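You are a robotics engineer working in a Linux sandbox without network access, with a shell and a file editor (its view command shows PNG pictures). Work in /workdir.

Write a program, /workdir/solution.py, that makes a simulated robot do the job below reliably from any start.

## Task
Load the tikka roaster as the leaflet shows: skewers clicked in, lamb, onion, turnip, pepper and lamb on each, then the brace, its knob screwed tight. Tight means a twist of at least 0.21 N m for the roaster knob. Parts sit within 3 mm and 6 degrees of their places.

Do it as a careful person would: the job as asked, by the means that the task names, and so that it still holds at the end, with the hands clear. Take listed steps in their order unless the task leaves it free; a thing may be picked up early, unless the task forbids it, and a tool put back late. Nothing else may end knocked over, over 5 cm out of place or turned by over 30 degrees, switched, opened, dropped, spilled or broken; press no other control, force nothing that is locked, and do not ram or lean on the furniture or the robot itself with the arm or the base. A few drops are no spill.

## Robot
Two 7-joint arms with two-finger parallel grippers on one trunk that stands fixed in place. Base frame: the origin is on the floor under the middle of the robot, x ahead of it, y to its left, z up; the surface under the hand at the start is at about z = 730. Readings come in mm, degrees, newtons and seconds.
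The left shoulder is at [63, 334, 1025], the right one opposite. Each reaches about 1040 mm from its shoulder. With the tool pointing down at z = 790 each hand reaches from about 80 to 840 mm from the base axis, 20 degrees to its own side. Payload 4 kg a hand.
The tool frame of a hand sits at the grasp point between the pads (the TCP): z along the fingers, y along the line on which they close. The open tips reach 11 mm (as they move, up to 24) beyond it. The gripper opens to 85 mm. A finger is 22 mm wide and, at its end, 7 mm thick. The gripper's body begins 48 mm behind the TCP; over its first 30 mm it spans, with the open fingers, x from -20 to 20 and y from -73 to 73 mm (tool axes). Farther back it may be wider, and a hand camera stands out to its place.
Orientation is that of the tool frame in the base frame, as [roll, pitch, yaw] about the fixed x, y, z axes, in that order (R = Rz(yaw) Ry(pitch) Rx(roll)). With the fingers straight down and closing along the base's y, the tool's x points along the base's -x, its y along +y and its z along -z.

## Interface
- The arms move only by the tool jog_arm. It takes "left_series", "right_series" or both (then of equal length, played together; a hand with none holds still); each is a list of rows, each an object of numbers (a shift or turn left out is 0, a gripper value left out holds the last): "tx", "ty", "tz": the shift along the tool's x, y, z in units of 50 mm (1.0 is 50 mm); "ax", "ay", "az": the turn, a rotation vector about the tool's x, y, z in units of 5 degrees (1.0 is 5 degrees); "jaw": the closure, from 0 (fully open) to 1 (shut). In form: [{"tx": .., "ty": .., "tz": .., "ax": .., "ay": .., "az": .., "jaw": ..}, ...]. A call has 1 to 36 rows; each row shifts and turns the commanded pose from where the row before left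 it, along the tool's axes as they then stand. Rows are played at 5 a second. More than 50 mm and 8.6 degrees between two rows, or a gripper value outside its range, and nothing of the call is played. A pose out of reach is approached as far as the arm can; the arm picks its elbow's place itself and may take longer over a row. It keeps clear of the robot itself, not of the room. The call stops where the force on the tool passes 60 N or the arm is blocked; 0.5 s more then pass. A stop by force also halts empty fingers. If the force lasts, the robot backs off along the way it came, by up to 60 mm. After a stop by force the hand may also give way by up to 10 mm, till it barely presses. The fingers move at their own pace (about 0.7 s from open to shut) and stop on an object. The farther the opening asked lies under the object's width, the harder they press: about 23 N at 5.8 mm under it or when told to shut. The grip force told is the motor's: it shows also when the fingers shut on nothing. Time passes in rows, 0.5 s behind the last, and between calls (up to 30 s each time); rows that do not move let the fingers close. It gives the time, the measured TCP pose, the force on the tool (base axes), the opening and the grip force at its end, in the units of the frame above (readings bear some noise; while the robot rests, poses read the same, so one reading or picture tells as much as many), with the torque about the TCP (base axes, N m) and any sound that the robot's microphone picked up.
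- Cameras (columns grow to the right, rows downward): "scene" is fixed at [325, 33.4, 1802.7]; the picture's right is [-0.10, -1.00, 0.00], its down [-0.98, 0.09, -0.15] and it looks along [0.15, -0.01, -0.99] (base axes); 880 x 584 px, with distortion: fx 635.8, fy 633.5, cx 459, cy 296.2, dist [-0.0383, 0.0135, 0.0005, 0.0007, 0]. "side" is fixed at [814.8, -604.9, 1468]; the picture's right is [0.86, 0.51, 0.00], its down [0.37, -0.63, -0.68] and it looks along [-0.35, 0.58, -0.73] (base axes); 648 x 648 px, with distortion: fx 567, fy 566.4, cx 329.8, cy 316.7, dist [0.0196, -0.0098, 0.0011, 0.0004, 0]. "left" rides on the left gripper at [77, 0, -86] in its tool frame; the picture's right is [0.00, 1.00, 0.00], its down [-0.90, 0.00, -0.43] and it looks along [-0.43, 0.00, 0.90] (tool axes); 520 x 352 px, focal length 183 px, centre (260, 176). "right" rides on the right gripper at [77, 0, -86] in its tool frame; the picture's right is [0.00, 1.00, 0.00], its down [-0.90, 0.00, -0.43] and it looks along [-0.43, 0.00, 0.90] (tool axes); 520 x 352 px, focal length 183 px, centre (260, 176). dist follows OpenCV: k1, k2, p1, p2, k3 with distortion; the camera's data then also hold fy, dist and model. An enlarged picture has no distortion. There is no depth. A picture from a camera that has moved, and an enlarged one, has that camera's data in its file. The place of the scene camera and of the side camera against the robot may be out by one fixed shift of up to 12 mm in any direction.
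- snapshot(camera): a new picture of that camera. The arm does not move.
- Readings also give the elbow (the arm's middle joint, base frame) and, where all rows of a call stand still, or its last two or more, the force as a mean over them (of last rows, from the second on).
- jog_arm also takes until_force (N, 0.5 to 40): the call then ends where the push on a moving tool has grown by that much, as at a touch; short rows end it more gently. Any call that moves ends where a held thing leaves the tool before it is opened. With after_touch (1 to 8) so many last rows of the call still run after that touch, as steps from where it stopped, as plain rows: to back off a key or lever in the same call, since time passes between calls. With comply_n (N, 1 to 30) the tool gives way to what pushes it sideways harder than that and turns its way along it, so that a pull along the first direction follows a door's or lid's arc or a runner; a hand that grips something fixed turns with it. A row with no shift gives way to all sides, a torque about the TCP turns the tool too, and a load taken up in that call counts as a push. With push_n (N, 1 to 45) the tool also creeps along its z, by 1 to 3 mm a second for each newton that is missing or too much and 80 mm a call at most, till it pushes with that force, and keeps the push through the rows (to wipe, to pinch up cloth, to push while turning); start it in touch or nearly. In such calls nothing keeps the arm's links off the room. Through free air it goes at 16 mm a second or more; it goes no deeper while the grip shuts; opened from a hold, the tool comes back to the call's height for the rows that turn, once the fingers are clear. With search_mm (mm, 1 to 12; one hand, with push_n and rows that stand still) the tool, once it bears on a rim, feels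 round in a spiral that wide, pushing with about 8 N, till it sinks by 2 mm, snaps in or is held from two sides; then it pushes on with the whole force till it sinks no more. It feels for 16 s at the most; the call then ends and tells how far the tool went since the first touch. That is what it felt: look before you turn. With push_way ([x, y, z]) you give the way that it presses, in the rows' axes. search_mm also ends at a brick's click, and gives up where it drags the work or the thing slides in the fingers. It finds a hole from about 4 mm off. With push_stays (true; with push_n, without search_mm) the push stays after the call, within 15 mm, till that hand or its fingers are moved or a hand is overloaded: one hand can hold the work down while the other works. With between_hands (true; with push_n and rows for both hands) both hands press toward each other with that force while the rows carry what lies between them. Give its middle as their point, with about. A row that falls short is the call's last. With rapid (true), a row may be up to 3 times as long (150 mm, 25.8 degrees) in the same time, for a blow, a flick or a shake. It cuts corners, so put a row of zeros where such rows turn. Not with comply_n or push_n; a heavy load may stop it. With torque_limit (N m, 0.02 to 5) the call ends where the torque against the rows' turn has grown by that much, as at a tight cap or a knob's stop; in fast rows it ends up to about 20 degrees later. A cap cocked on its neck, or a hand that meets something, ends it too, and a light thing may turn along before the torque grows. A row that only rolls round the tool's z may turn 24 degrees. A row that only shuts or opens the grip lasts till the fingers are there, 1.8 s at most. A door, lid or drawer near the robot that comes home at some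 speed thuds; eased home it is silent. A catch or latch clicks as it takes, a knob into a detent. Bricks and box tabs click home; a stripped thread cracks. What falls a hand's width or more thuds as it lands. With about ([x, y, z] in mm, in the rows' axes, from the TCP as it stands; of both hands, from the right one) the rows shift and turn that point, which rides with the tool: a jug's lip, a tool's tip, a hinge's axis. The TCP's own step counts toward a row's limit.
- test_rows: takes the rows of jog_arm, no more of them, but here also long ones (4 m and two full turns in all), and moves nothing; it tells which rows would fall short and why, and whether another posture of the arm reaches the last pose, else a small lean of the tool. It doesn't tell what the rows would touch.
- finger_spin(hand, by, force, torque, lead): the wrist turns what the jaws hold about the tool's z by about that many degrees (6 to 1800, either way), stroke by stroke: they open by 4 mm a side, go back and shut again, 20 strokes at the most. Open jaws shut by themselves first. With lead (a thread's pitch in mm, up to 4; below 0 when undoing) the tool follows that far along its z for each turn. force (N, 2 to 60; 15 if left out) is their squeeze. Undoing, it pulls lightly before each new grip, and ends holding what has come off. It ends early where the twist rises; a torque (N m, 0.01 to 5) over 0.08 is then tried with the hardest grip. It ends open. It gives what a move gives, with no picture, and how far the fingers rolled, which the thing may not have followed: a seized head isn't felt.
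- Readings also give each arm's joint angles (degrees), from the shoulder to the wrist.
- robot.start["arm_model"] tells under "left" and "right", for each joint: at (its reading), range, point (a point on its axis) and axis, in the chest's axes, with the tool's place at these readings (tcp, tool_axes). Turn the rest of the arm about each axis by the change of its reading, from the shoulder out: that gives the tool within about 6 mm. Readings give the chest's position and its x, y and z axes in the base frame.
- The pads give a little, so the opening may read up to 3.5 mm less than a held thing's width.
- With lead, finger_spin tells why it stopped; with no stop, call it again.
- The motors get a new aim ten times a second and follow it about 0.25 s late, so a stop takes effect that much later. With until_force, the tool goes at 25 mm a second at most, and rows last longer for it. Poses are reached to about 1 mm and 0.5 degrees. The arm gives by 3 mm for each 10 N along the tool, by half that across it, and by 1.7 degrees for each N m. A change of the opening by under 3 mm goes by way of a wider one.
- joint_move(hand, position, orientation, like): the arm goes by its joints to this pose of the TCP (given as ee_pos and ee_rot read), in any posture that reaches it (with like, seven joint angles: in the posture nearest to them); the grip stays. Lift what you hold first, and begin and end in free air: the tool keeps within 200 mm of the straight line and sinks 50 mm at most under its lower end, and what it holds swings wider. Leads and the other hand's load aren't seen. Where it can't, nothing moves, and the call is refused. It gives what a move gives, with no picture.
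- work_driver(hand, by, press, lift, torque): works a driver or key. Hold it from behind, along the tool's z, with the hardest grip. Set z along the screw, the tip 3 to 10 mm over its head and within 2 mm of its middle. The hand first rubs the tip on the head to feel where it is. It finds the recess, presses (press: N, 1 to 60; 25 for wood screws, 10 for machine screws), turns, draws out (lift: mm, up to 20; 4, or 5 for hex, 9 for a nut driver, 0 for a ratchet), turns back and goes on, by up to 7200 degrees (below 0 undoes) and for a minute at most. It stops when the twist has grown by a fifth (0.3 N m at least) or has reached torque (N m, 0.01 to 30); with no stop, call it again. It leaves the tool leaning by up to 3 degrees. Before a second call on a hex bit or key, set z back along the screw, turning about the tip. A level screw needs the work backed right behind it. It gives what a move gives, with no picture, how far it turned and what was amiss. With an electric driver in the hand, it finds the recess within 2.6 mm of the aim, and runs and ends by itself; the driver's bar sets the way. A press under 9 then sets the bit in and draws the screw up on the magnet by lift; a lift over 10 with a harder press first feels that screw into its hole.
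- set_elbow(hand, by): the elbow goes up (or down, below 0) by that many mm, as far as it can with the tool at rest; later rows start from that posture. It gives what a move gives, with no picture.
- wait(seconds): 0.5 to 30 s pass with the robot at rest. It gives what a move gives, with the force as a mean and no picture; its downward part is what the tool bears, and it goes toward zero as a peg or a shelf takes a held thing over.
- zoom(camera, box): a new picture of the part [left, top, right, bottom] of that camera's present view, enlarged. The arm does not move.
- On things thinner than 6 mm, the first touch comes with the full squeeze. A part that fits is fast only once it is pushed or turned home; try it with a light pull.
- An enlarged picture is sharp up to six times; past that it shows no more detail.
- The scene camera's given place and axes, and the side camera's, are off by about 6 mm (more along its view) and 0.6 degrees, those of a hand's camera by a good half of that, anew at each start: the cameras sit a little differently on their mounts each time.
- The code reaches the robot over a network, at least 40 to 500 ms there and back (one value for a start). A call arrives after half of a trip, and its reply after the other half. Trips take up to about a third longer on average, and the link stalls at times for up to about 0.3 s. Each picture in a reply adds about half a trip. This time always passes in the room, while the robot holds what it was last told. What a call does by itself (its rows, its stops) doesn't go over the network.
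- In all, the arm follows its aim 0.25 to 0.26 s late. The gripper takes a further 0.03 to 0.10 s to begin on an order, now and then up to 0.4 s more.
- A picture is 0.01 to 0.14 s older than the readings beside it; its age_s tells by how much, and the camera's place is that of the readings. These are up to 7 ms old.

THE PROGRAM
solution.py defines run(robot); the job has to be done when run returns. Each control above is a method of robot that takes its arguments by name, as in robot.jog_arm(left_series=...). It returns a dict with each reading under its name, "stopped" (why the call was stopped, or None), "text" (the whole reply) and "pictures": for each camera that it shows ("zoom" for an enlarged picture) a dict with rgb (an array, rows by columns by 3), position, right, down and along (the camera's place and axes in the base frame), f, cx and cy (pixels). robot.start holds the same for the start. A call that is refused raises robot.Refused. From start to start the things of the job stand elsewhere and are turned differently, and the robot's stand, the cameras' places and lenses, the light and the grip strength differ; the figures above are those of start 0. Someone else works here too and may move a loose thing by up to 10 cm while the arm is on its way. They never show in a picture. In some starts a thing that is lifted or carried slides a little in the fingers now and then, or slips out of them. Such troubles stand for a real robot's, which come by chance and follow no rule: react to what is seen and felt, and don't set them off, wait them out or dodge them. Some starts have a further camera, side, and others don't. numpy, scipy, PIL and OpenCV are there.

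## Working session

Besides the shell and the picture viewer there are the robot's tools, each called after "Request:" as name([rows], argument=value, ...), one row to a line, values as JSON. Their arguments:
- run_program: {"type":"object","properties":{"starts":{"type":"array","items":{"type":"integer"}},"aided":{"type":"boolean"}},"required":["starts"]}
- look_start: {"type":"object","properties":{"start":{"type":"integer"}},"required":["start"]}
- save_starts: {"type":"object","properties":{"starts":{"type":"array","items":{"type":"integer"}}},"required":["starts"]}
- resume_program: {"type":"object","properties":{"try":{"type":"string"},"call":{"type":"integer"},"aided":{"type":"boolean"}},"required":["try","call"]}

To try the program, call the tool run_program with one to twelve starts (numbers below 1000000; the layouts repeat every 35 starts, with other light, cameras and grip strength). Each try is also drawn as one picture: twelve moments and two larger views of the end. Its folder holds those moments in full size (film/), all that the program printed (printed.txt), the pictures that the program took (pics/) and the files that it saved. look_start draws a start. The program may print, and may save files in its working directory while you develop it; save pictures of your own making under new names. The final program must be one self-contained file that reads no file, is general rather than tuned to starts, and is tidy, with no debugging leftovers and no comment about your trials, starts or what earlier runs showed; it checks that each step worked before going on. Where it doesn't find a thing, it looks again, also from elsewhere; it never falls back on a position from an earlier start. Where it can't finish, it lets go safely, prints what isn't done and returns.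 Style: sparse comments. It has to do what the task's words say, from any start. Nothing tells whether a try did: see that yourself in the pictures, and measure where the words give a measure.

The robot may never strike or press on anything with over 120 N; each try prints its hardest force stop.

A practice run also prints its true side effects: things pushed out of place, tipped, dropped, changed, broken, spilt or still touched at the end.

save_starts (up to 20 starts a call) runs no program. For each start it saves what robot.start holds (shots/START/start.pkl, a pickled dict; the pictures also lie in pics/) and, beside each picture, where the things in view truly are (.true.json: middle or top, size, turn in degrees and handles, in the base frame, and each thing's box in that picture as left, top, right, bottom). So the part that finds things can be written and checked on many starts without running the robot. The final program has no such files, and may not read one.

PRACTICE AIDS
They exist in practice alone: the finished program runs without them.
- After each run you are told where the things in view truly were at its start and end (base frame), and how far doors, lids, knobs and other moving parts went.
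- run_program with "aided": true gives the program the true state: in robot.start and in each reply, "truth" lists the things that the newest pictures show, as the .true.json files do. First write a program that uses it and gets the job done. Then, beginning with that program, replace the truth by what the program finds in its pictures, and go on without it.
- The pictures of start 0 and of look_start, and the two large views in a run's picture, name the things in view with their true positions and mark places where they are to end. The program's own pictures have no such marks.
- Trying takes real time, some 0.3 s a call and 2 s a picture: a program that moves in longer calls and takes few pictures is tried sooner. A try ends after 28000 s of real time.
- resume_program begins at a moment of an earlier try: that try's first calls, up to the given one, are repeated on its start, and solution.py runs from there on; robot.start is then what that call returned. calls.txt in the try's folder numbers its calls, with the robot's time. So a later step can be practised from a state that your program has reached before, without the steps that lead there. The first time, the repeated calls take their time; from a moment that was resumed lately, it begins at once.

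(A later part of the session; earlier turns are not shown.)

```bash
cd /workdir; cat src/e_scene.py; cat src/c_things.py
```

```text
class Roaster:
    """The dish with its post; stacks holds None for an empty socket, else the pieces on that skewer."""

    def __init__(self):
        self.pose, self.stacks, self.knob = None, [None] * 3, None
        self.braced = self.tight = False

    @property
    def at(self):
        return self.pose[:3, 3]

    def holds(self, point):
        return norm((point - self.at)[:2]) < 88

    def top(self, slot):
        return COLLAR + sum(piece.height for piece in self.stacks[slot])

    def lacking(self):
        """The kinds of the parts still to be fitted, in their order."""
        kinds = [Skewer] * self.stacks.count(None)
        kinds += [kind for layer, kind in enumerate(LAYERS) for stack in self.stacks if len(stack or []) <= layer]
        return kinds + [Brace] * (not self.braced) + [Knob] * (not self.tight)

    def add(self, part, seat):
        slot = norm(SOCKETS - seat[:3, 3], axis=1).argmin()
        if isinstance(part, Skewer):
            self.stacks[slot] = []
        elif isinstance(part, Piece):
            self.stacks[slot].append(part)
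        elif isinstance(part, Brace):
            self.braced = True
        else:
            self.knob = part

    def fittings(self, eye):
        """The outline of what shows how the roaster is turned."""
        if self.braced:
            return silhouette(placed(self.brace_seats()[0], Brace.plan), 4, eye)
        lines = []
        for slot, socket in enumerate(SOCKETS):
            if self.stacks[slot] is None:
                lines += [circle(socket + BOSS * UP, 4.4, 12, 1), circle(socket + BOSS * UP, 8.85, 16, -1)]
            else:
                lines.append(Skewer.rod(socket + (self.top(slot) + 8) * UP, socket + (COLLAR + ROD) * UP, eye))
            if self.stacks[slot] == []:
                lines.append(circle(socket + (COLLAR - 1) * UP, 10, 20))
        return np.vstack(lines)

    def outline(self, eye):
        lines = [circle(RIM * UP, 96, 72, 1), circle(RIM * UP, 92, 48, 1), circle(STUD * UP, 3, 16),
                 flanks((SHOULDER + 5) * UP, (STUD - 3) * UP, [4], 4, eye), self.fittings(eye)]
        if not self.braced:
            lines += [circle(SHOULDER * UP, 7, 20), flanks(100 * UP, (SHOULDER - 4) * UP, [7.3], 12, eye)]
        return np.vstack(lines)

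    def hulls(self):
        """What stands up from the dish, as convex bodies."""
        posts = [(np.zeros(3), 8, 12, STUD)]
        for slot, stack in enumerate(self.stacks):
            if stack is not None:
                posts += [(SOCKETS[slot], 3, COLLAR, COLLAR + ROD), (SOCKETS[slot], 11, DISH, COLLAR)]
            if stack:
                posts.append((SOCKETS[slot], 22, COLLAR, self.top(slot)))
        hulls = [np.vstack([circle(at + z * UP, radius, 8)[:, :3] for z in heights]) for at, radius, *heights in posts]
        if self.braced:
            hulls += list(apply(self.brace_seats()[0], Brace.hulls))
        return [apply(self.pose, hull) for hull in hulls]

    def body(self):
        parts = [balls(circle(z * UP, 93, 100)[:, :3], 3) for z in (8, RIM - 3)]
        parts += [column(12 * UP, (SHOULDER - 5) * UP, 7.3), column(SHOULDER * UP, (STUD - 4) * UP, 4),
                  balls(SOCKETS + 10 * UP, 10)]
        for slot, socket in enumerate(SOCKETS):
            if self.stacks[slot] is not None:
                parts.append(placed_balls(frame(socket + COLLAR * UP), Skewer.body))
            if self.stacks[slot]:
                parts += [column(edge + (COLLAR + 8) * UP, edge + (self.top(slot) - 8) * UP, 8, 8)
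                          for edge in circle(socket, 12, 8)[:, :3]]
        if self.braced:
            parts.append(placed_balls(self.brace_seats()[0], Brace.body))
        return placed_balls(self.pose, np.vstack(parts))

    def fit(self, shots, reaches, rim_only=False):
        def moved(x):
            return self.pose @ frame([x[0], x[1], 0], spin(2, x[2]))

        def model(x, shot):
            return placed(moved(x), self.outline(seen_from(moved(x), shot))[:72 if rim_only else None])

        x, quality = fit_outline(shots, model, np.zeros(3), [6, 6, 3], reaches)
        self.pose = moved(x)
        return quality

    def refit(self, shot, reaches):
        """Corrects the pose by a picture; returns False, and leaves it, unless that shows the roaster close to it."""
        before = self.pose
        if self.fit([shot], reaches) > 0.35 and norm((self.pose - before)[:3, 3]) < 5:
            return True
        self.pose = before
        return False

    def find(self, shots):
        """Looks for the black dish anywhere on the counter."""
        points = grid(COUNTER + RIM * UP, COUNTER_REACH, 4)
        black = colour_share("black", shots, points)
        found = peaks(mean_over(black, disc(23, 18)) - mean_over(black, disc(29, 26)), points, 0.45, 150)
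        if found:
            self.pose = frame(found[0][0] - RIM * UP, np.eye(3) if self.pose is None else self.pose[:3, :3])
            self.fit(shots, [10, 6, 3], rim_only=True)
        return bool(found)

    def find_turn(self, shots, slack, margin=0.0):
        """Turns the roaster to where its fittings show, if they show there better by a margin; returns whether."""
        poses = self.pose @ frame(R=spin(2, np.arange(-60, 60, 0.5).reshape(8, 30)))
        scores = np.mean([[edge_score([shot], self.fittings(seen_from(some[15], shot)), some, slack) for some in poses]
                          for shot in shots], 0).ravel()
        better = scores.max() > scores[len(scores) // 2] + margin
        if better:
            self.pose = poses.reshape(-1, 4, 4)[scores.argmax()]
        return better

    def calibrate(self, camera, shots):
        """Fits the roaster's pose and the camera's mount together; returns whether they fit well."""
        def model(x, shot, count=None):
            camera.mount = nudged(MOUNT, x[4:])
            self.pose = pose @ frame(x[:3], spin(2, x[3]))
            return placed(self.pose, self.outline(seen_from(self.pose, shot))[:count])

        pose = self.pose
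        x = fit_outline(shots, lambda x, shot: model(x, shot, 72), np.zeros(10), [10, 10, 1, 0.1, 4, 4, 4, 0.4, 0.4, 0.4],
                        [12, 6, 3])[0]
        model(x, shots[0])
        self.find_turn(shots, 2)
        pose, x[:4] = self.pose, 0
        pose[2, 3] = TABLE
        x, quality = fit_outline(shots, model, x, [5, 5, 0.3, 3, 5, 5, 5, 1, 1, 1], [6, 4, 3, 2, 1, 0.8])
        model(x, shots[0])
        self.pose[2, 3] = TABLE
        camera.calibrated = quality > 0.5
        if not camera.calibrated:
            camera.mount = MOUNT
        return camera.calibrated

    @staticmethod
    def brace_seats():
        return frame((SHOULDER + 4) * UP, THIRDS @ spin(2, 180))

    def goal(self, part):
        """Where this part may go next."""
        if isinstance(part, Brace):
            return Goal(self, self.brace_seats(), STUD - SHOULDER, 5)
        if isinstance(part, Knob):
            return Goal(self, frame((STUD + 4) * UP, ALL_ROUND), 6, 0)
        layers = [-1 if stack is None else len(stack) for stack in self.stacks]
        slots = np.flatnonzero(np.array(layers) == min(layers))
        if isinstance(part, Skewer):
            height, rise, slack = COLLAR, 13, 0
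        else:
            height, rise = self.top(slots[0]) + part.height / 2, COLLAR + ROD - self.top(slots[0])
            slack = rise - 24
        seats = frame(SOCKETS[slots, None] + height * UP, ALL_ROUND).reshape(-1, 4, 4)
        return Goal(self, seats, rise, slack)


class Goal:
    """Seats in a base's frame. A part enters rise above its seat and may be let go slack above it."""

    def __init__(self, base, seats, rise, slack):
        self.base, self.seats, self.rise, self.slack = base, seats, rise, slack
        self.costs = np.zeros(len(seats))

    def shun(self, seat):
        self.costs += 2 * (norm(self.seats - seat, axis=(1, 2)) < 0.8)


class Scene:
    def __init__(self, wall):
        self.roaster, self.wall = Roaster(), wall
        self.parts, self.misses = [], []
        self.leaflet = self.stand = self.puck = self.bare = None

    def furniture(self):
        """The leaflet's wedge: its face and its two sides."""
        if self.leaflet is None:
            return np.zeros((0, 4))
        edges = np.linspace(LEAFLET[:2], LEAFLET[:1:-1], 26)
        face = balls(np.linspace(edges[:, 0], edges[:, 1], 36), 5)
        sides = [column(top * [1, 1, 0], top, 5, 14) for top in edges[::2].reshape(-1, 3)]
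        return placed_balls(self.leaflet, np.vstack([face, *sides]) * [1, 0.985, 1, 1] + [3, 0, -2, 0])

    def obstacles(self, skip=None):
        found = [self.furniture(), self.roaster.body()]
        found += [placed_balls(part.pose, part.body) for part in self.parts if part is not skip]
        if self.stand is not None:
            found.append(placed_balls(self.stand, balls(grid(-8 * UP, (18, 72), 9), 8)))
        pucks = [part.pose for part in self.parts if isinstance(part, Brace) and part is not skip]
        found += [placed_balls(pose, PUCK) for pose in (pucks if self.puck is None else [self.puck])]
        return np.vstack(found)

    def wall_gap(self, points):
        return (self.wall[:3, 3] - points) @ self.wall[:3, 1]

    def mask(self, shot, loaded=True):
        """Blanks out the leaflet's drawings and, if asked, what is loaded on the roaster."""
        shot.hide([apply(self.leaflet, LEAFLET), *(self.roaster.hulls() if loaded else [])])

    def find_roaster(self, shots):
        """Looks for the roaster afresh; returns whether it was found."""
        roaster, before = self.roaster, self.roaster.pose
        for shot in shots:
            self.mask(shot, loaded=False)
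        if roaster.find(shots):
            roaster.find_turn(shots, 2)
            if roaster.fit(shots, [4, 2.5, 1.5]) > 0.35:
                return True
        roaster.pose = before
        return False

    def missed(self, part):
        """The grips that went wrong on such a part in this place."""
        return [grip for other, grip in self.misses if type(other) is type(part) and other.beside(part)]

    def doubt(self, part):
        return part.doubt + 0.25 * len(self.missed(part))

    def search(self, kind, shots, centre=COUNTER, reach=COUNTER_REACH):
        centre = np.r_[centre[:2], TABLE]
        for shot in shots:
            self.mask(shot, loaded=kind is not Brace)
        found = kind.search(self, shots, centre, reach)
        sure = [part for part in found if not self.missed(part)]
        if kind in FALLEN and len(sure) < self.roaster.lacking().count(kind):
            for shot, part in product(shots, sure):
                shot.hide(apply(part.pose, part.hulls))
            fallen = FALLEN[kind].search(self, shots, centre, reach)
            found = fallen + [part for part in found if not any(part.beside(other) for other in fallen)]
        return [part for part in found if self.wall_gap(part.middle) > 8]

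    def resting_places(self, part):
        """Where a part can be put down: its stand, or bare places within easy reach; upright, on its side or as it lay."""
        if part.origin is not None:
            return [Goal(Part(part.origin), frame(R=part.turns), 30, 0)]
        points, bare = self.bare
        nearest = cKDTree(self.obstacles(part)[:, :2]).query(points[..., :2])[0]
        score = np.minimum(nearest, 110) - 0.15 * norm(points[..., :2] - [450, 30], axis=-1)
        score -= 400 * (1 - spread_over(bare, disc(10)))
        ways = [(np.eye(3), 100 * isinstance(part, Skewer)), (part.lay, 4)]
        if isinstance(part, (Piece, Knob)):
            ways += [(spin(0, 90) @ turn, 2) for turn in part.turns if turn[2, 2] > 0]
        seats = frame(R=np.concatenate([ALL_ROUND @ turn for turn, _ in ways])) @ frame(-part.focus)
        seats = shifted(seats, -np.outer(apply(seats, part.hulls.reshape(-1, 3))[..., 2].min(-1), UP))
        goals = []
        for spot, value in peaks(score, points, score.max() - 45, 110)[:3]:
            goals.append(Goal(Part(frame(spot)), seats, 20, 0))
            goals[-1].costs += np.repeat([cost for _, cost in ways], len(ALL_ROUND)) + (score.max() - value) / 30
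        return goals


COUNTER, COUNTER_REACH = np.array([590.0, 110.0, TABLE]), (380, 520)
THIRDS = spin(2, np.array([0, 120, 240]))
ALL_ROUND = spin(2, np.arange(0, 360, 15))
SOCKETS = THIRDS @ np.array([56.0, 0, 0])
DISH, RIM, BOSS, COLLAR, SHOULDER, STUD, ROD = 4.5, 22.0, 19.2, 32.6, 152.0, 170.0, 133.5
LEAFLET = np.array([[0, 210, 0], [0, -210, 0], [0, -210, 297], [0, 210, 297]]) @ spin(1, 30).T
STAND = np.array([[25, 78, 0], [-25, 78, 0], [-25, -78, 0], [25, -78, 0]], float)


def coloured(name, log):
    red, yellow, green, light = hues(log)
    return {"lamb": lambda: (red > 0.33) & (yellow > -0.15) & (np.abs(yellow - 0.8 * red + 0.38) > 0.085),
            "onion": lambda: (green < -0.1) & (yellow < np.minimum(0.16 - 0.45 * red, 0.04)) & (light > -1.1),
            "turnip": lambda: (green > 0.075) & (np.abs(red) < 0.115) & (light > -0.95),
            "pepper": lambda: red < -0.25,
            "wood": lambda: (np.abs(red - 0.2) < 0.1) & (green > 0.05) & (yellow > 0.22),
            "board": lambda: coloured("wood", log) | (red > 0.4) & (np.abs(yellow - 0.8 * red + 0.38) < 0.085),
            "black": lambda: (light < -0.65) & (np.abs(red) < 0.2) & (np.abs(yellow) < 0.2),
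            "bare": lambda: (np.abs(green) < 0.075) & (np.abs(red) < 0.12) & (light > -1.05)}[name]()


def views_of(shots, points, steepest=10.0):
    """The colours of the points in each picture, but for those seen at too flat an angle."""
    views = np.array([shot.colours(points) for shot in shots])
    for view, shot in zip(views, shots):
        ray = shot.eye - points
        view[norm(ray[..., :2], axis=-1) > steepest * ray[..., 2]] = np.nan
    return views


def showing(shots, point, steepest=1.3):
    return [shot for shot in shots if np.isfinite(views_of([shot], point[None], steepest)).all()]


def colour_share(name, shots, points, steepest=10.0):
    """For each point, the share of the pictures that show this colour there; NaN where none shows it."""
    views = views_of(shots, points, steepest)
    seen = np.isfinite(views[..., 0]).sum(0)
    return coloured(name, views).sum(0) / np.where(seen, seen, np.nan)


def balls(points, radius):
    points = np.reshape(points, (-1, 3))
    return np.c_[points, np.full(len(points), radius)]


def column(foot, top, radius, spacing=5):
    return balls(np.linspace(foot, top, int(norm(top - foot) / spacing) + 2), radius)


PUCK = np.vstack([balls(circle(z * UP, radius, 24)[:, :3], 6) for z in (-10, -17) for radius in (9, 18, 27)])


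def placed_balls(T, body):
    return np.c_[apply(T, body[:, :3]), body[:, 3]]


def nudged(pose, x, pivot=np.zeros(3)):
    return pose @ frame(pivot + x[..., :3], rotation(x[..., 3:])) @ frame(-pivot)


def find_wall(shots):
    points = grid(COUNTER + [0, 470, 0], (350, 200), 2)
    return match_flat(shots, line([-300, 0, 0], [300, 0, 0], 150), points, np.arange(-4, 4.1, 0.25))[0]


def find_leaflet(shots):
    points = grid(COUNTER + [220, -60, 6], (130, 400), 2)
    foot = match_flat(shots, line(*LEAFLET[:2], 100), points, np.arange(-6, 6.1, 0.5))[0][0]
    poses = foot @ frame(grid(np.zeros(3), (15, 200), 3).reshape(-1, 3))
    scores = edge_score(shots, polygon(LEAFLET, 12), poses, 2.5)
    return poses[scores.argmax()], scores.max()


def find_stand(shots, centre, reach):
    points = grid(centre + 18 * UP, reach, 2)
    wood = spread_over(colour_share("wood", shots, points), disc(16))
    return match_flat(shots, polygon(STAND, 3), points, np.arange(0, 180, 3), np.minimum(wood, 0.25) - 0.25)[0]


def seen_from(pose, shot):
    """Where the eye is in the frame of a pose."""
    return (shot.eye - pose[:3, 3]) @ pose[:3, :3]
```

```bash
cd /workdir; cat src/b_shot.py; sed -n 1,75p src/a_core.py
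```

```text
MOUNT = frame([76.8, 0, -86.5], spin(2, 90) @ spin(0, -25.5))
FOCAL, PICTURE = 183.2, np.array([520, 352])


def fingertip(opening):
    """How far the fingertips reach beyond the TCP."""
    return np.interp(opening, [0, 18, 35, 56, 70, 85], [23.5, 23.5, 23, 19.5, 16, 11])


def hand_boxes(opening):
    """The hand as boxes in the tool frame: (box, low or high corner, xyz)."""
    y, tip = opening / 2, fingertip(opening)
    finger = [[(-11, y, tip - 14), (11, y + 8, tip)], [(-11, y, tip - 38), (11, y + 14, tip - 14)],
              [(-14, y - 6, tip - 52), (14, y + 30, tip - 38)], [(-20, y - 14, tip - 68), (20, y + 38, tip - 52)],
              [(-20, 0, -95), (20, 73, min(-48, tip - 68))]]
    body = [[(-38, -45, -400), (38, 45, -85)], [(-56, -20, -120), (-20, 20, -78)], [(62, -16, -122), (100, 16, -78)],
            [(20, -10, -135), (70, 10, -104)], [(0, -50, -166), (78, 50, -136)]]
    return np.sort(np.concatenate([finger, np.array(finger) * [1, -1, 1], body]), axis=1)


def box_corners(boxes):
    return np.where(CORNERS > 0, boxes[:, 1:], boxes[:, :1])


def grid(centre, reach, step):
    """Level points round a centre: (x, y, xyz)."""
    x, y = (np.arange(-r, r + step / 2, step) for r in np.broadcast_to(reach, 2))
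    return centre + np.stack(np.broadcast_arrays(x[:, None], y, 0), -1)


def sample(image, uv):
    at = np.nan_to_num(uv, nan=-9).reshape(-1, 2).astype(np.float32) - 0.5
    n = len(at)
    at = np.resize(at, (n // 1024 + 1, 1024, 2))
    values = cv2.remap(image, at, None, cv2.INTER_LINEAR, borderValue=(np.nan,) * 4)
    return values.reshape((-1,) + image.shape[2:])[:n].reshape(uv.shape[:-1] + image.shape[2:])


def hues(log):
    """Red, yellow, green and light of log colours."""
    red, yellow = log[..., 0] - log[..., 1], log[..., 1] - log[..., 2]
    return red, yellow, yellow - 1.2 * red, log.mean(-1)


class Shot:
    """A hand camera's picture as white-balanced log colours; what the hand hides is NaN."""

    def __init__(self, picture, camera, tool, opening):
        self.camera, self.tool, self.rgb = camera, tool, picture["rgb"]
        self.f, self.centre = picture["f"], np.array([picture["cx"], picture["cy"]])
        self.log = cv2.GaussianBlur(np.log(self.rgb.astype(np.float32) + 10), (0, 0), 0.8)
        margin = 0.8 if camera.calibrated else 6
        fingers = box_corners(hand_boxes(opening)[:10] + [[-margin], [margin]])
        self.hide(apply(tool, np.maximum(fingers, [-99, -99, -75])))
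        if camera.white is not None:
            self.balance()

    def balance(self):
        """Takes out the camera's white and then the light's local tint, as the bare counter shows it."""
        self.log -= self.camera.white
        cells = np.maximum(PICTURE * (self.eye[2] - TABLE) / self.f / 6, 4).astype(int)
        small, tint = cv2.resize(self.log, cells, interpolation=cv2.INTER_AREA), 0
        for limit in (0.12, 0.06):
            red, _, green, light = hues(small - tint)
            plain = (np.abs(green) < limit) & (np.abs(red) < limit + 0.04) & (light > -1.1)
            channels = np.where(plain, np.moveaxis(small, -1, 0) - light, np.nan)
            tint = np.stack([mean_over(channel, disc(13), 0.12) for channel in channels], -1)
        self.log -= cv2.resize(tint, PICTURE)

    def hide(self, bodies):
        """Blanks out convex bodies, each given by its corners."""
        hidden = np.zeros(self.log.shape[:2], np.uint8)
        for body in bodies:
            corners = self.project(body)
            corners = corners[np.isfinite(corners[:, 0])]
            if len(corners):
                cv2.fillConvexPoly(hidden, cv2.convexHull(corners.astype(np.int32)), 1)
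        self.log[hidden > 0] = np.nan

    @property
    def pose(self):
        return self.tool @ self.camera.mount

    @property
    def eye(self):
        return self.pose[:3, 3]

    def project(self, P):
        pose = self.pose
        q = (P - pose[:3, 3]) @ pose[:3, :3]
        return q[..., :2] / np.where(q[..., 2:] > 1, q[..., 2:], np.nan) * self.f + self.centre

    def rays(self, uv):
        xy = (uv - self.centre) / self.f
        return unit(np.concatenate([xy, np.ones_like(xy[..., :1])], -1)) @ self.pose[:3, :3].T

    def on_level(self, uv, z):
        ray = self.rays(uv)
        return self.eye + ray * (z - self.eye[2]) / ray[..., 2:]

    def scale(self, P):
        """Pixels to the millimetre at P."""
        return self.f / ((P - self.eye) @ self.pose[:3, 2])

    def colours(self, P):
        return sample(self.log, self.project(P))

    def across(self, P, tangents):
        """Where outline points appear, and the picture's direction across the outline there."""
        uv = self.project(P)
        along = unit(self.project(P + 0.1 * tangents) - uv)
        return uv, np.stack([-along[..., 1], along[..., 0]], -1)

    def step(self, uv, normal, polarity, width=0.8):
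        """Edge strength: the rise in brightness (polarity 1 or -1) or any change of colour (0)."""
        change = sample(self.log, uv + width * normal) - sample(self.log, uv - width * normal)
        return np.where(polarity == 0, norm(change, axis=-1) / 1.7, polarity * change.mean(-1))


class Camera:
    def __init__(self):
        self.mount, self.calibrated, self.white = MOUNT, False, None

    def balance(self, shots, bare_points):
        """Takes the usual colour at these points for white."""
        self.white = np.nanmedian([shot.colours(bare_points) for shot in shots[::3]], (0, 1, 2)).astype(np.float32)
        for shot in shots:
            shot.balance()


def outline(points, tangents, polarity=0):
    """Rows of point, tangent and edge polarity."""
    points, tangents = np.broadcast_arrays(points, tangents)
    return np.concatenate([points, tangents, np.full(points.shape[:-1] + (1,), polarity)], -1).reshape(-1, 7)


def circle(centre, radius, count, polarity=0, R=np.eye(3)):
    turns = R @ spin(2, np.arange(count) * 360 / count)
    return outline(centre + radius * turns[..., 0], turns[..., 1], polarity)


def line(a, b, count, polarity=0):
    a, b = np.array(a, float), np.array(b, float)
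    return outline(a + np.linspace(0, 1, count)[:, None] * (b - a), unit(b - a), polarity)


def polygon(corners, spacing):
    sides = zip(corners, np.roll(corners, -1, 0))
    return np.vstack([line(a, b, int(norm(b - a) / spacing) + 2)[1:-1] for a, b in sides])


def placed(T, model):
    return np.c_[apply(T, model[:, :3]), model[:, 3:6] @ T[:3, :3].T, model[:, 6]]


def flanks(a, b, radii, count, eye):
    """The two edges that a rod or a cone from a to b shows to the eye."""
    side = unit(np.cross(b - a, a - eye))
    return np.vstack([line(a + k * radii[0] * side, b + k * radii[-1] * side, count) for k in (1, -1)])


def silhouette(model, thickness, eye):
    """A plate's outline as the eye sees it: the lower edge where its side faces the eye."""
    facing = np.cross(eye - model[:, :3], model[:, 3:6])[:, 2] > 0
    return model - np.outer(facing, [0, 0, thickness, 0, 0, 0, 0])


def turned(cylinders, eye):
    """The silhouette of cylinders (radius, bottom, top) round z; its other points are NaN."""
    model = []
    for radius, bottom, top in cylinders:
        model += [circle(z * UP, radius, int(2.4 * radius)) for z in (bottom, top)]
        model.append(flanks((bottom + 1.5) * UP, (top - 1.5) * UP, [radius], int(np.sqrt(1.5 * (top - bottom))), eye))
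    model, (radius, bottom, top) = np.vstack(model), np.transpose(cylinders)
    sight = model[:, None, :3] + np.linspace(-24, 24, 24)[:, None] * unit(eye - model[:, None, :3])
    inside = (norm(sight[..., :2], axis=-1)[..., None] < radius - 0.1) & (sight[..., 2:] > bottom) & (sight[..., 2:] < top)
    model[inside.any((1, 2))] = np.nan
    return model


def edge_score(shots, model, poses, slack=1.0):
    """How well an outline, set at each of the poses, lies on edges of the pictures."""
    total = count = 0
    model = model[np.isfinite(model[:, 0])]
    for shot in shots:
        P, tangents = apply(poses, model[:, :3]), model[:, 3:6] @ np.swapaxes(poses[..., :3, :3], -1, -2)
        uv, normal = shot.across(P, tangents)
        strength = shot.step(uv, normal, model[:, 6], np.maximum(slack * shot.scale(P), 0.8)[..., None])
        total = total + np.nansum(np.tanh(strength / 0.15), -1)
        count = count + np.isfinite(strength).sum(-1)
    return total / np.maximum(count, 0.5 * len(model))


def find_edges(shot, model, reach):
    """For each outline point the strongest edge within reach (mm) across it; NaN where there is none."""
    uv, normal = shot.across(model[:, :3], model[:, 3:6])
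    scale = shot.scale(model[:, :3])[:, None]
    offsets = np.linspace(-1, 1, 25) * np.maximum(reach * scale, 1.5)
    strength = shot.step(uv[:, None] + offsets[..., None] * normal[:, None], normal[:, None], model[:, 6:])
    seen = np.isfinite(strength).all(1)
    strength, i = np.nan_to_num(strength), np.arange(len(uv))
    peak = strength.argmax(1)
    j = np.clip(peak, 1, 23)
    before, top, after = strength[i, j - 1], strength[i, j], strength[i, j + 1]
    offset = offsets[i, j] + (offsets[:, 1] - offsets[:, 0]) * (before - after) / (2 * (before - 2 * top + after) - 1e-6)
    offset[~seen | (peak != j) | (top < 0.03)] = np.nan
    return uv + offset[:, None] * normal, normal / scale, seen


def fit_outline(shots, model, x, spread, reaches):
    """Moves the parameters x of model(x, shot) onto the pictures' edges; spread is how far each may be off.
    Returns them with the share of the visible outline that lies on an edge."""
    start = x = np.array(x, float)
    spread = np.array(spread, float)
    for reach in reaches:
        edges = [find_edges(shot, model(x, shot), reach) for shot in shots]

        def misses(x):
            found = []
            for shot, (uv, normal, _) in zip(shots, edges):
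                points = model(x, shot)[:, :3]
                found.append(((shot.project(points) - uv) * normal).sum(1))
            return np.concatenate(found)

        miss = misses(x)
        slopes = np.stack([(misses(x + step) - miss) / 1e-3 for step in np.diag(spread) * 1e-3], 1)
        usable = np.isfinite(slopes).all(1)
        miss, slopes, change = miss[usable], slopes[usable], np.zeros(len(x))
        for width in reach * np.array([1, 0.7, 0.5, 0.35, 0.25, 0.25]):
            weights = 1 / (1 + ((miss + slopes @ change) / width) ** 2) ** 2 / (0.3 + width) ** 2
            change = -np.linalg.solve(slopes.T * weights @ slopes + np.eye(len(x)),
                                      slopes.T * weights @ miss + (x - start) / spread)
        x = x + change * spread
    seen = sum(e[2].sum() for e in edges)
    return x, np.sum(np.abs(misses(x)) < reaches[-1] / 2) / max(seen, 0.25 * len(usable))


def ridge(shot, points, along, half):
    """How much the picture looks like a grey bar of this half width at each point, 0 to 1."""
    side = unit(np.cross(along, points - shot.eye))[..., None, :]
    offsets = np.multiply.outer(half, [-1, -0.65, 0, 0.65, 1]) + [-2, 0, 0, 0, 2]
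    seen = shot.colours(points[..., None, :] + offsets[..., None] * side)
    left, inner, right = seen[..., :1, :], seen[..., 1:-1, :], seen[..., -1:, :]
    contrast = np.minimum(norm(inner - left, axis=-1), norm(inner - right, axis=-1)).mean(-1)
    contrast = over(contrast, 0.4 * norm(left - right, axis=-1)[..., 0] + 0.02)
    return np.tanh(contrast / 0.15) * (1 - np.tanh(over(np.ptp(inner.mean(-2), axis=-1), 0.2) / 0.1))


def bars(shot):
    """The ends of thin grey bars in a picture, as if they lay on the counter."""
    blue = np.clip(200 + 90 * np.nan_to_num(shot.log[..., 2]), 0, 255).astype(np.uint8)
    ends = shot.on_level(cv2.createLineSegmentDetector().detect(blue)[0].reshape(-1, 2, 2) + 0.5, TABLE + 15)
    ends = ends[norm(ends[:, 1] - ends[:, 0], axis=-1) > 14]
    along = unit(ends[:, 1] - ends[:, 0])[:, None, None]
    ends = ends[:, None] + np.arange(-3, 3.1, 0.75)[:, None, None] * np.cross(along, UP)
    score = np.nan_to_num(ridge(shot, np.linspace(ends[:, :, 0], ends[:, :, 1], 8, axis=2), along, 2.8)).mean(-1)
    best = np.argsort(-score.max(1))[:min(25, np.sum(score.max(1) > 0.35))]
    return ends[best, score[best].argmax(1)]


def bars_in_space(shots):
    """The bars of each picture, and the bars in space that those of two pictures might be."""
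    seen = [(shot.eye, bars(shot)) for shot in shots]
    found = [ends for _, ends in seen]
    for (eye, ends), (other_eye, others) in combinations(seen, 2):
        normals, rays = unit(np.cross(others[:, 0] - other_eye, others[:, 1] - other_eye)), (ends - eye)[:, None]
        met = eye + rays * ((normals @ (other_eye - eye))[:, None, None] / (rays @ normals[..., None]))
        low = (np.abs(met[..., 2] - TABLE - 85) < 95).all(-1)
        found.append(met[low & (norm(met.mean(2) - others.mean(1), axis=-1) < 200)])
    return np.concatenate(found)


def flat_edges(shot, points):
    """The edges seen at a grid of level points, as doubled directions of length 0 to 1."""
    view = np.stack([cv2.GaussianBlur(c, (3, 3), 0.6) for c in np.moveaxis(shot.colours(points), -1, 0)], -1)
    gx, gy = np.gradient(view, axis=(0, 1))
    edges = ((gx + 1j * gy) ** 2).sum(-1)
    return edges / (np.abs(edges) + 1e-3)


def spread_over(values, kernel):
    return cv2.filter2D(np.nan_to_num(values).astype(np.float32), -1, kernel.astype(np.float32),
                        borderType=cv2.BORDER_CONSTANT)


def mean_over(values, kernel, least=0.4):
    return spread_over(values, kernel) / np.maximum(spread_over(np.isfinite(values), kernel), least)


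def disc(outer, inner=0.0):
    r = norm(grid(np.zeros(3), int(outer) + 1, 1), axis=-1)
    kernel = (r <= outer) & (r >= inner)
    return kernel / kernel.sum()


def peaks(score, points, floor, apart):
    """The best places of a score over a grid of points, best first."""
    found, score = [], score.copy()
    while score.max() > floor and len(found) < 20:
        at = np.unravel_index(score.argmax(), score.shape)
        found.append((points[at], score[at]))
        score[norm((points - points[at])[..., :2], axis=-1) < apart] = floor
    return found


def match_flat(shots, model, points, turns, bonus=0):
    """Searches a grid of level points for a flat outline; returns poses with their scores (0 to 1), best first."""
    step = points[1, 0, 0] - points[0, 0, 0]
    edges = np.array([flat_edges(shot, points) for shot in shots])
    edges = np.nansum(edges, 0) / np.maximum(np.isfinite(edges).sum(0), 1)
    best, heading = np.full(edges.shape, -2.0), np.zeros(edges.shape)
    for turn in turns:
        m = placed(frame(R=spin(2, turn)), model)
        cells = np.round(m[:, :2] / step).astype(int)
        half = np.abs(cells).max(0)
        kernel = np.zeros(2 * half + 1, complex)
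        np.add.at(kernel, tuple((cells + half).T), -(m[:, 3] + 1j * m[:, 4]) ** 2 / len(m))
        score = spread_over(edges.real, kernel.real) + spread_over(edges.imag, kernel.imag) + bonus
        heading[score > best] = turn
        best = np.maximum(best, score)
    return [(frame(at[:3], spin(2, at[3])), score) for at, score in peaks(best, np.dstack([points, heading]), -2, 60)]
from itertools import combinations, product

import cv2
import numpy as np
from scipy.optimize import least_squares
from scipy.spatial import cKDTree
from scipy.spatial.transform import Rotation

UP = np.array([0.0, 0.0, 1.0])
TABLE, BOARD = 730.0, 739.0
norm, inverse = np.linalg.norm, np.linalg.inv


class Setback(Exception):
    """A step went wrong and may be tried again."""


def unit(v):
    return v / (norm(v, axis=-1, keepdims=True) + 1e-12)


def spin(axis, degrees):
    """Rotation matrices about a coordinate axis (0, 1 or 2)."""
    a = np.radians(degrees)
    i, j = (axis + 1) % 3, (axis + 2) % 3
    R = np.zeros(np.shape(a) + (3, 3))
    R[..., axis, axis] = 1
    R[..., i, i] = R[..., j, j] = np.cos(a)
    R[..., j, i] = np.sin(a)
    R[..., i, j] = -np.sin(a)
    return R


def rotation(vector):
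    return Rotation.from_rotvec(vector, degrees=True).as_matrix()


def frame(p=(0, 0, 0), R=np.eye(3)):
    T = np.zeros(np.broadcast_shapes(np.shape(p)[:-1], np.shape(R)[:-2]) + (4, 4))
    T[..., :3, :3], T[..., :3, 3], T[..., 3, 3] = R, p, 1
    return T


def shifted(T, shift):
    return frame(T[..., :3, 3] + shift, T[..., :3, :3])


def apply(T, P):
    return P @ np.swapaxes(T[..., :3, :3], -1, -2) + T[..., None, :3, 3]


def rigid(model, points):
    """The poses that carry the model's points closest to each set of points."""
    middle = points.mean(-2)
    u, _, v = np.linalg.svd(np.swapaxes(points - middle[..., None, :], -1, -2) @ (model - model.mean(0)))
    u[..., 2] *= np.linalg.det(u @ v)[..., None]
    return frame(middle, u @ v) @ frame(-model.mean(0))


def down(heading, tilt):
    """Tool pointing down, camera toward heading, then tilted so that it points that way."""
    return spin(2, heading) @ spin(0, 180) @ spin(1, tilt)


def aimed(at, along):
    """Poses whose z points along a direction."""
    return frame(at, spin(2, bearing(along)) @ spin(1, np.degrees(np.arccos(unit(along)[..., 2]))))


def bearing(v):
    return np.degrees(np.arctan2(v[..., 1], v[..., 0]))


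def lean(T):
    return np.degrees(np.arccos(np.clip(T[..., 2, 2], -1, 1)))
```

```bash
cd /workdir; cat src/x_dev.py | head -170; cat dev/rod9.py; cat dev/ed.py
```

```text
import pickle, time, traceback, copy, sys, warnings
np.set_printoptions(suppress=True,precision=1,linewidth=200)
warnings.simplefilter('ignore')
LIMIT=1700; EV=[]; SH=[]; LOGF=open('log.txt','w'); ST={'t':0,'n':0,'truth':None,'pics':0}
def L(*a): print('%6.1f %4d'%(ST['t'],ST['n']),*a,file=LOGF,flush=True)
_print=print
def print(*a,**k):
    if 'file' not in k: L('>>>',*a)
    _print(*a,**k)
def wrap(cls,name):
    def deco(f):
        orig=getattr(cls,name); setattr(cls,name,lambda *a,**k:f(orig,*a,**k))
    return deco
def ptxt(T): return '%s h%.0f t%.0f'%(T[:3,3],bearing(T[:3,0]),np.degrees(np.arctan2(T[2,0],-T[2,2])))
def tru(part):
    T=[t for t in ST['truth'] or [] if part.kind in t['name']]
    if not T: return ''
    t=min(T,key=lambda t:norm(t['centre']-part.at)); return 'err %s tilt %s'%(part.at-t['centre'],t['tilt'])
CALLS=[]; CMD={}
def stk(s): return [None if x is None else [p.kind for p in x] for x in s.stacks]
@wrap(Arm,'call')
def _(f,s,c,**k):
    if ST['t']>LIMIT: raise TimeoutError
    try: r=f(s,c,**k)
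    except s.robot.Refused as e: L('REFUSED',c,e,{a:np.round(b) for a,b in k.items() if a in('position','like')},s.joints); raise
    ST['t']=r.get('t',ST['t']); ST['n']+=1; ST['truth']=r.get('truth') if r.get('pictures') else ST['truth']
    if c=='joint_move': CMD[s.name]=frame(k['position'],Rotation.from_euler('xyz',k['orientation'],degrees=True).as_matrix())
    if c=='jog_arm':
        for row in k[s.name+'_series']:
            v=np.array([row.get(a,0) for a in AXES]); CMD[s.name]=CMD.get(s.name,s.tool)@frame(v[:3]*50,rotation(v[3:]*5))
    if r.get('stopped') or c=='finger_spin': CMD[s.name]=s.tool
    CALLS.append((ST['n'],s.name,c,dict(k,cmd=CMD.get(s.name),tool=s.tool,text=r['text'] if r.get('stopped') or c=='finger_spin' else None),{a:b for a,b in r.items() if a.startswith(s.name) or a in('t','stopped')}))
    h=[l for l in r['text'].splitlines() if l.startswith('heard') or 'reach' in l or 'fingers rolled' in l]
    if h or r.get('stopped'): L('  ',c,*h,'|',str(r.get('stopped')).replace('the force on the tool changed by as much as was asked','touch').split('; the commanded')[0],s.tool[:3,3],'F',s.reading('force'))
    return r
@wrap(Arm,'look')
def _(f,s,*a,**k):
    o=f(s,*a,**k); o.i=len(SH); SH.append(dict(n=ST['n'],hand=s.name,tool=o.tool,opening=s.opening,mount=s.camera.mount,cal=s.camera.calibrated,cam=s.camera,f=o.f,c=o.centre,truth=ST['truth'],hid=[])); return o
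@wrap(Shot,'hide')
def _(f,s,b):
    if hasattr(s,'i'): SH[s.i]['hid']+=list(b)
    return f(s,b)
@wrap(Arm,'swing')
def _(f,s,T,q):
    t=ST['t']; q0=s.joints; f(s,T,q); L('  swing',s.name[0],ptxt(T),'dq %.0f off %.0f dt %.1f'%(abs(q-q0).max(),abs(q-s.joints).max(),ST['t']-t))
@wrap(Arm,'grasp')
def _(f,s,p):
    try: f(s,p)
    finally: L('  grasp',p.kind,'w %.1f F %.1f'%(s.opening,s.squeeze),'force',s.reading('force'))
_fo=fit_outline; Q=[]
def fit_outline(*a):
    x,q=_fo(*a); Q.append(round(float(q),2)); return x,q
def ev(name,obj,before,shots,res,**k): EV.append(dict(name=name,kind=type(obj).__name__,before=before,after=obj.pose,shots=[s.i for s in shots],res=res,**k))
for K in (Skewer,Brace,Knob,Piece,FallenSkewer,FallenBrace):
    @wrap(K,'locate')
    def _(f,s,sc,shots):
        if not shots: return f(s,sc,shots)
        b=s.pose; Q.clear(); r=f(s,sc,shots); Q.append(round(float(s.doubt),2)); ev('locate',s,b,shots,r,roaster=sc.roaster.pose,stacks=stk(sc.roaster),leaflet=sc.leaflet); L('  locate',s.kind,r,s.at,'d',s.at-b[:3,3],'lean %.0f'%lean(s.pose),Q,tru(s),'pic',shots[-1].i); return r
for K in (Part,Skewer):
    @wrap(K,'follow')
    def _(f,s,tool,shots):
        b=tool@s.gripped; h=s.held; Q.clear(); r=f(s,tool,shots); ev('follow',s,b,shots,r,handle=s.handle,gripped=s.gripped,tool=tool); L('  follow',s.kind,len(shots),'SLID'*int(s.held is not s.gripped),'d',(s.at-b[:3,3])@tool[:3,:3],'turn',turn_between(b,s.pose),Q,tru(s),'pic',shots[-1].i); return r
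@wrap(Planner,'watching')
def _(f,s,arm,holder):
    p=f(s,arm,holder); L('  watching %.1f'%p.cost,arm.name[0],ptxt(p.path[0]),'holder',ptxt(holder.tool)); return p
@wrap(Piece,'measure')
def _(f,s,shots):
    r=f(s,shots); Q.append('m%.2f l%.0f'%(r,lean(s.pose))); return r
@wrap(Roaster,'fit')
def _(f,s,shots,*a,**k):
    b=s.pose; r=f(s,shots,*a,**k); ev('roaster',s,b,shots,r,stacks=stk(s),braced=s.braced)
    L('  roaster q %.2f'%r,s.at[:2],'d',(s.at-b[:3,3])[:2],'%.1f'%turn_between(b,s.pose)[2],'pic',shots[-1].i); return r
@wrap(Roaster,'calibrate')
def _(f,s,cam,shots):
    Q.clear(); r=f(s,cam,shots); e=inverse(MOUNT)@cam.mount; ev('cal',s,s.pose,shots,r); L('calibrate',r,Q,s.at,'%.1f'%bearing(s.pose[:3,0]),e[:3,3],turn_between(MOUNT,cam.mount)); return r
@wrap(Job,'confirm')
def _(f,s):
    part=s.entering[1]; Q.clear(); r=f(s); L('  confirm',part.kind,r,Q[-2:],'pic',len(SH)-1); EV.append(dict(name='confirm',kind=type(part).__name__,after=part.pose,shots=[len(SH)-1],res=r)); return r
@wrap(Planner,'picking')
def _(f,s,part,goal,*a):
    t=time.time(); p=f(s,part,goal,*a); L('  picking',part.kind,'cost %.2f'%p.cost,*((p.arm.name[0],ptxt(p.path[2]),'open %.0f'%p.opening,'held',p.held[:3,3],'skew %.0f'%((bearing(p.held[1,:3])+45)%90-45),'RELAY'*int(p.relay)) if p.cost<1e9 else ()),'%.1fs'%(time.time()-t))
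    if p.cost>4: EV.append(dict(name='hard',scene=copy.deepcopy(s.scene),part=s.scene.parts.index(part),readings={a:b for a,b in s.arms[0].readings.items() if a not in('pictures','truth')}))
    return p
@wrap(Planner,'route')
def _(f,s,arm,path,*a):
    t=time.time(); r=f(s,arm,path,*a); q=arm.joints; c=[]
    for p in r: c.append(round(float(s.route_cost(arm,q,p[None])[0]),1)); q=p
    if len(r)>1 or max(c)>1.5: L('  route',c,'end %.1f'%s.posture_cost(arm,q),arm.joints.round(),q.round(),'%.1fs'%(time.time()-t))
    return r
@wrap(Job,'enter')
def _(f,s,arm,part,goal,seated,h):
    e0=(arm.tool-seated)[:2,3]; r=f(s,arm,part,goal,seated,h); L('  enter',part.kind,r,arm.name[0],ptxt(seated),'want %.0f got %.1f'%(h,arm.tool[2,3]-seated[2,3]),'side',e0,(arm.tool-seated)[:2,3],'F',arm.reading('force'),'sq %.0f'%arm.squeeze); return r
@wrap(Job,'choose')
def _(f,s,kind):
    p=f(s,kind); L('CHOOSE',type(p).__name__,p.at,'doubt %.2f lean %.0f'%(s.scene.doubt(p),lean(p.pose)),'left',len(s.roaster.lacking())); return p
@wrap(Job,'take')
def _(f,s,arm,part,plan):
    ST['grip']=plan.path[2]; return f(s,arm,part,plan)
@wrap(Arm,'grasp')
def _(f,s,p): L('  at grip off',(s.tool-ST['grip'])[:3,3]); return f(s,p)
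@wrap(Arm,'glide')
def _(f,s,P):
    q=s.joints; f(s,P); L('  glide',len(P),'dq %.0f off %.0f miss %.1f'%(abs(P[-1]-q).max(),abs(P[-1]-s.joints).max(),s.distance_to(s.kinematics.forward(P[-1])[2])),ptxt(s.tool))
@wrap(Job,'take_stock')
def _(f,s,*a):
    f(s,*a); L('stock',*['%s%s%.1f'%(p.kind[:3],p.at[:2].round().astype(int),p.doubt) for p in s.scene.parts])
@wrap(Job,'put_down')
def _(f,s,arm): L('PUTDOWN',arm.load.kind); return f(s,arm)
@wrap(Job,'let_go')
def _(f,s,arm): L('LETGO',arm.load.kind); return f(s,arm)
@wrap(Job,'tighten')
def _(f,s,k):
    try: return f(s,k)
    finally: L('  tighten',s.roaster.tight,'%.1f'%s.screwed)
@wrap(Scene,'find_roaster')
def _(f,s,shots):
    r=f(s,shots); L('FINDROASTER',r,s.roaster.at[:2],'%.0f'%bearing(s.roaster.pose[:3,0]),'pic',shots[0].i); return r
@wrap(Roaster,'find_turn')
def _(f,s,shots,slack,*m):
    b=s.pose; r=f(s,shots,slack,*m)
    if m and r: L('TURNED %.0f'%turn_between(b,s.pose)[2],'pic',shots[0].i)
    return r
@wrap(Job,'photograph')
def _(f,s): L('SURVEY'); return f(s)
@wrap(Job,'look_again')
def _(f,s,kind,point):
    L('LOOK',kind.kind,point); t=time.time(); n=len(SH); f(s,kind,point); F=[p for p in s.scene.parts if isinstance(p,kind)]
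    EV.append(dict(name='again',kind=kind.__name__,point=point,shots=list(range(n,len(SH))),found=[(type(p).__name__,p.pose,p.doubt) for p in F],roaster=s.roaster.pose,stacks=stk(s.roaster),leaflet=s.scene.leaflet,wall=s.scene.wall))
    L('  found',*['%s%s%.1f'%(type(p).__name__,p.middle.round().astype(int),s.scene.doubt(p)) for p in F],'pic',n,'%.0fs'%(time.time()-t))
DROPS={}; RNG=np.random.default_rng()
@wrap(Job,'bring')
def _(f,s,arm,plan,goal,*a):
    k=arm.load.kind
    if DROPS.get(k,0)>0:
        DROPS[k]-=1; u=RNG.random()
        if u<0.2: pass
        elif u<0.45: s.travel(arm,plan.path); arm.move((shifted(arm.tool,np.r_[RNG.uniform(-120,30),RNG.uniform(-150,150),0]),40))
        else:
            s.travel(arm,plan.path); v=RNG.uniform(0,1.6); p=plan.path
            arm.move(*([(p[0]+v*(p[1]-p[0]),35)] if v<1 else [(p[1],35),(p[1]+(v-1)*(p[2]-p[1]),25)]))
            if v>1: arm.way_out=[p[2],p[1]]
        L('FORCED DROP',k,arm.load.at); arm.set_opening(arm.opening+12); arm.play([{}]*4)
    return f(s,arm,plan,goal,*a)
_init=Job.__init__
def _i(s,robot): _init(s,robot); s.troubles=s.troubles[:2]
Job.__init__=_i
_run=run
def run(robot):
    t=time.time()
    try: _run(robot)
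    except Exception: L('CRASH',traceback.format_exc()); _print(traceback.format_exc()[-600:])
    L('END real %.0f'%(time.time()-t))
    for x in SH: x['white']=x.pop('cam').white
    for e in EV:
        if 'scene' in e:
            sc=e['scene']; d=dict(vars(sc)); d['parts']=[(type(p).__name__,dict(vars(p))) for p in sc.parts]; d['misses']=[]; d['roaster']=dict(vars(sc.roaster),stacks=stk(sc.roaster)); e['scene']=d
    pickle.dump((SH,EV,CALLS),open('dev.pkl','wb'))
    _print('\n'*3000)
from off import *
D=pickle.load(open('/tmp/rodset.pkl','rb'))[int(sys.argv[1])::2]; R={}; out=[]
def crisp(shot,model,poses,slack,scale,k,gap):
    P,tan=apply(poses,model[:,:3]),model[:,3:6]@np.swapaxes(poses[...,:3,:3],-1,-2)
    uv,n=shot.across(P,tan); sc=shot.scale(P)[...,None]; w=np.maximum(slack*sc,0.8)
    on=shot.step(uv,n,model[:,6],w)
    if k: on=over(on,k*np.fmin(shot.step(uv+gap*sc*n,n,model[:,6],w),shot.step(uv-gap*sc*n,n,model[:,6],w)))
    return np.tanh(on/scale)
V=[(.15,0,0),(.06,0,0),(.06,1,3),(.04,1.5,3),(.04,1.5,2),(.025,2,3)]
for lab,name,nm,sh,pose in D:
    r=R.setdefault(nm,Run(nm)); p=FallenSkewer(pose); S=showing([r.shot(i) for i in sh],p.middle,2); row=[]
    if len(S)<2: continue
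    for v in V:
        p.pose=pose
        def poses(x): return nudged(p.pose,x,p.focus)
        def rate(x,slack,part=slice(None)):
            o=[]
            for s in S:
                m=p.outline(seen_from(p.pose,s))[part]; m=m[np.isfinite(m[:,0])]; t=crisp(s,m,poses(x),slack,*v); o.append(np.nansum(t,-1)/np.maximum(np.isfinite(t).sum(-1),.5*len(m)))
            return np.mean(o,0)
        for slack in (1.0,.45): p.pose=poses(climb(lambda x:rate(x,slack),slack*np.array([2,2,4,2,2,0])))
        row.append((rate(np.zeros(6),.45,slice(34)),rate(np.zeros(6),.45,slice(34,None)),p.likeness(S,p.pose),p.pose))
    out.append((lab,name,row))
pickle.dump(out,open('/tmp/r9_%s.pkl'%sys.argv[1],'wb'))
def sub(f,a,b):
    f='/workdir/src/'+[x for x in __import__('os').listdir('/workdir/src') if x.startswith(f+'_')][0]
    s=open(f).read(); assert s.count(a)==1,(f,s.count(a),a); open(f,'w').write(s.replace(a,b))
def cut(f,a,b,new):
    """replace from the start of a up to (not including) b"""
    f='/workdir/src/'+[x for x in __import__('os').listdir('/workdir/src') if x.startswith(f+'_')][0]
    s=open(f).read(); assert s.count(a)==1,(f,s.count(a),a); i=s.index(a); j=len(s) if b is None else s.index(b,i+1); open(f,'w').write(s[:i]+new+s[j:])
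```

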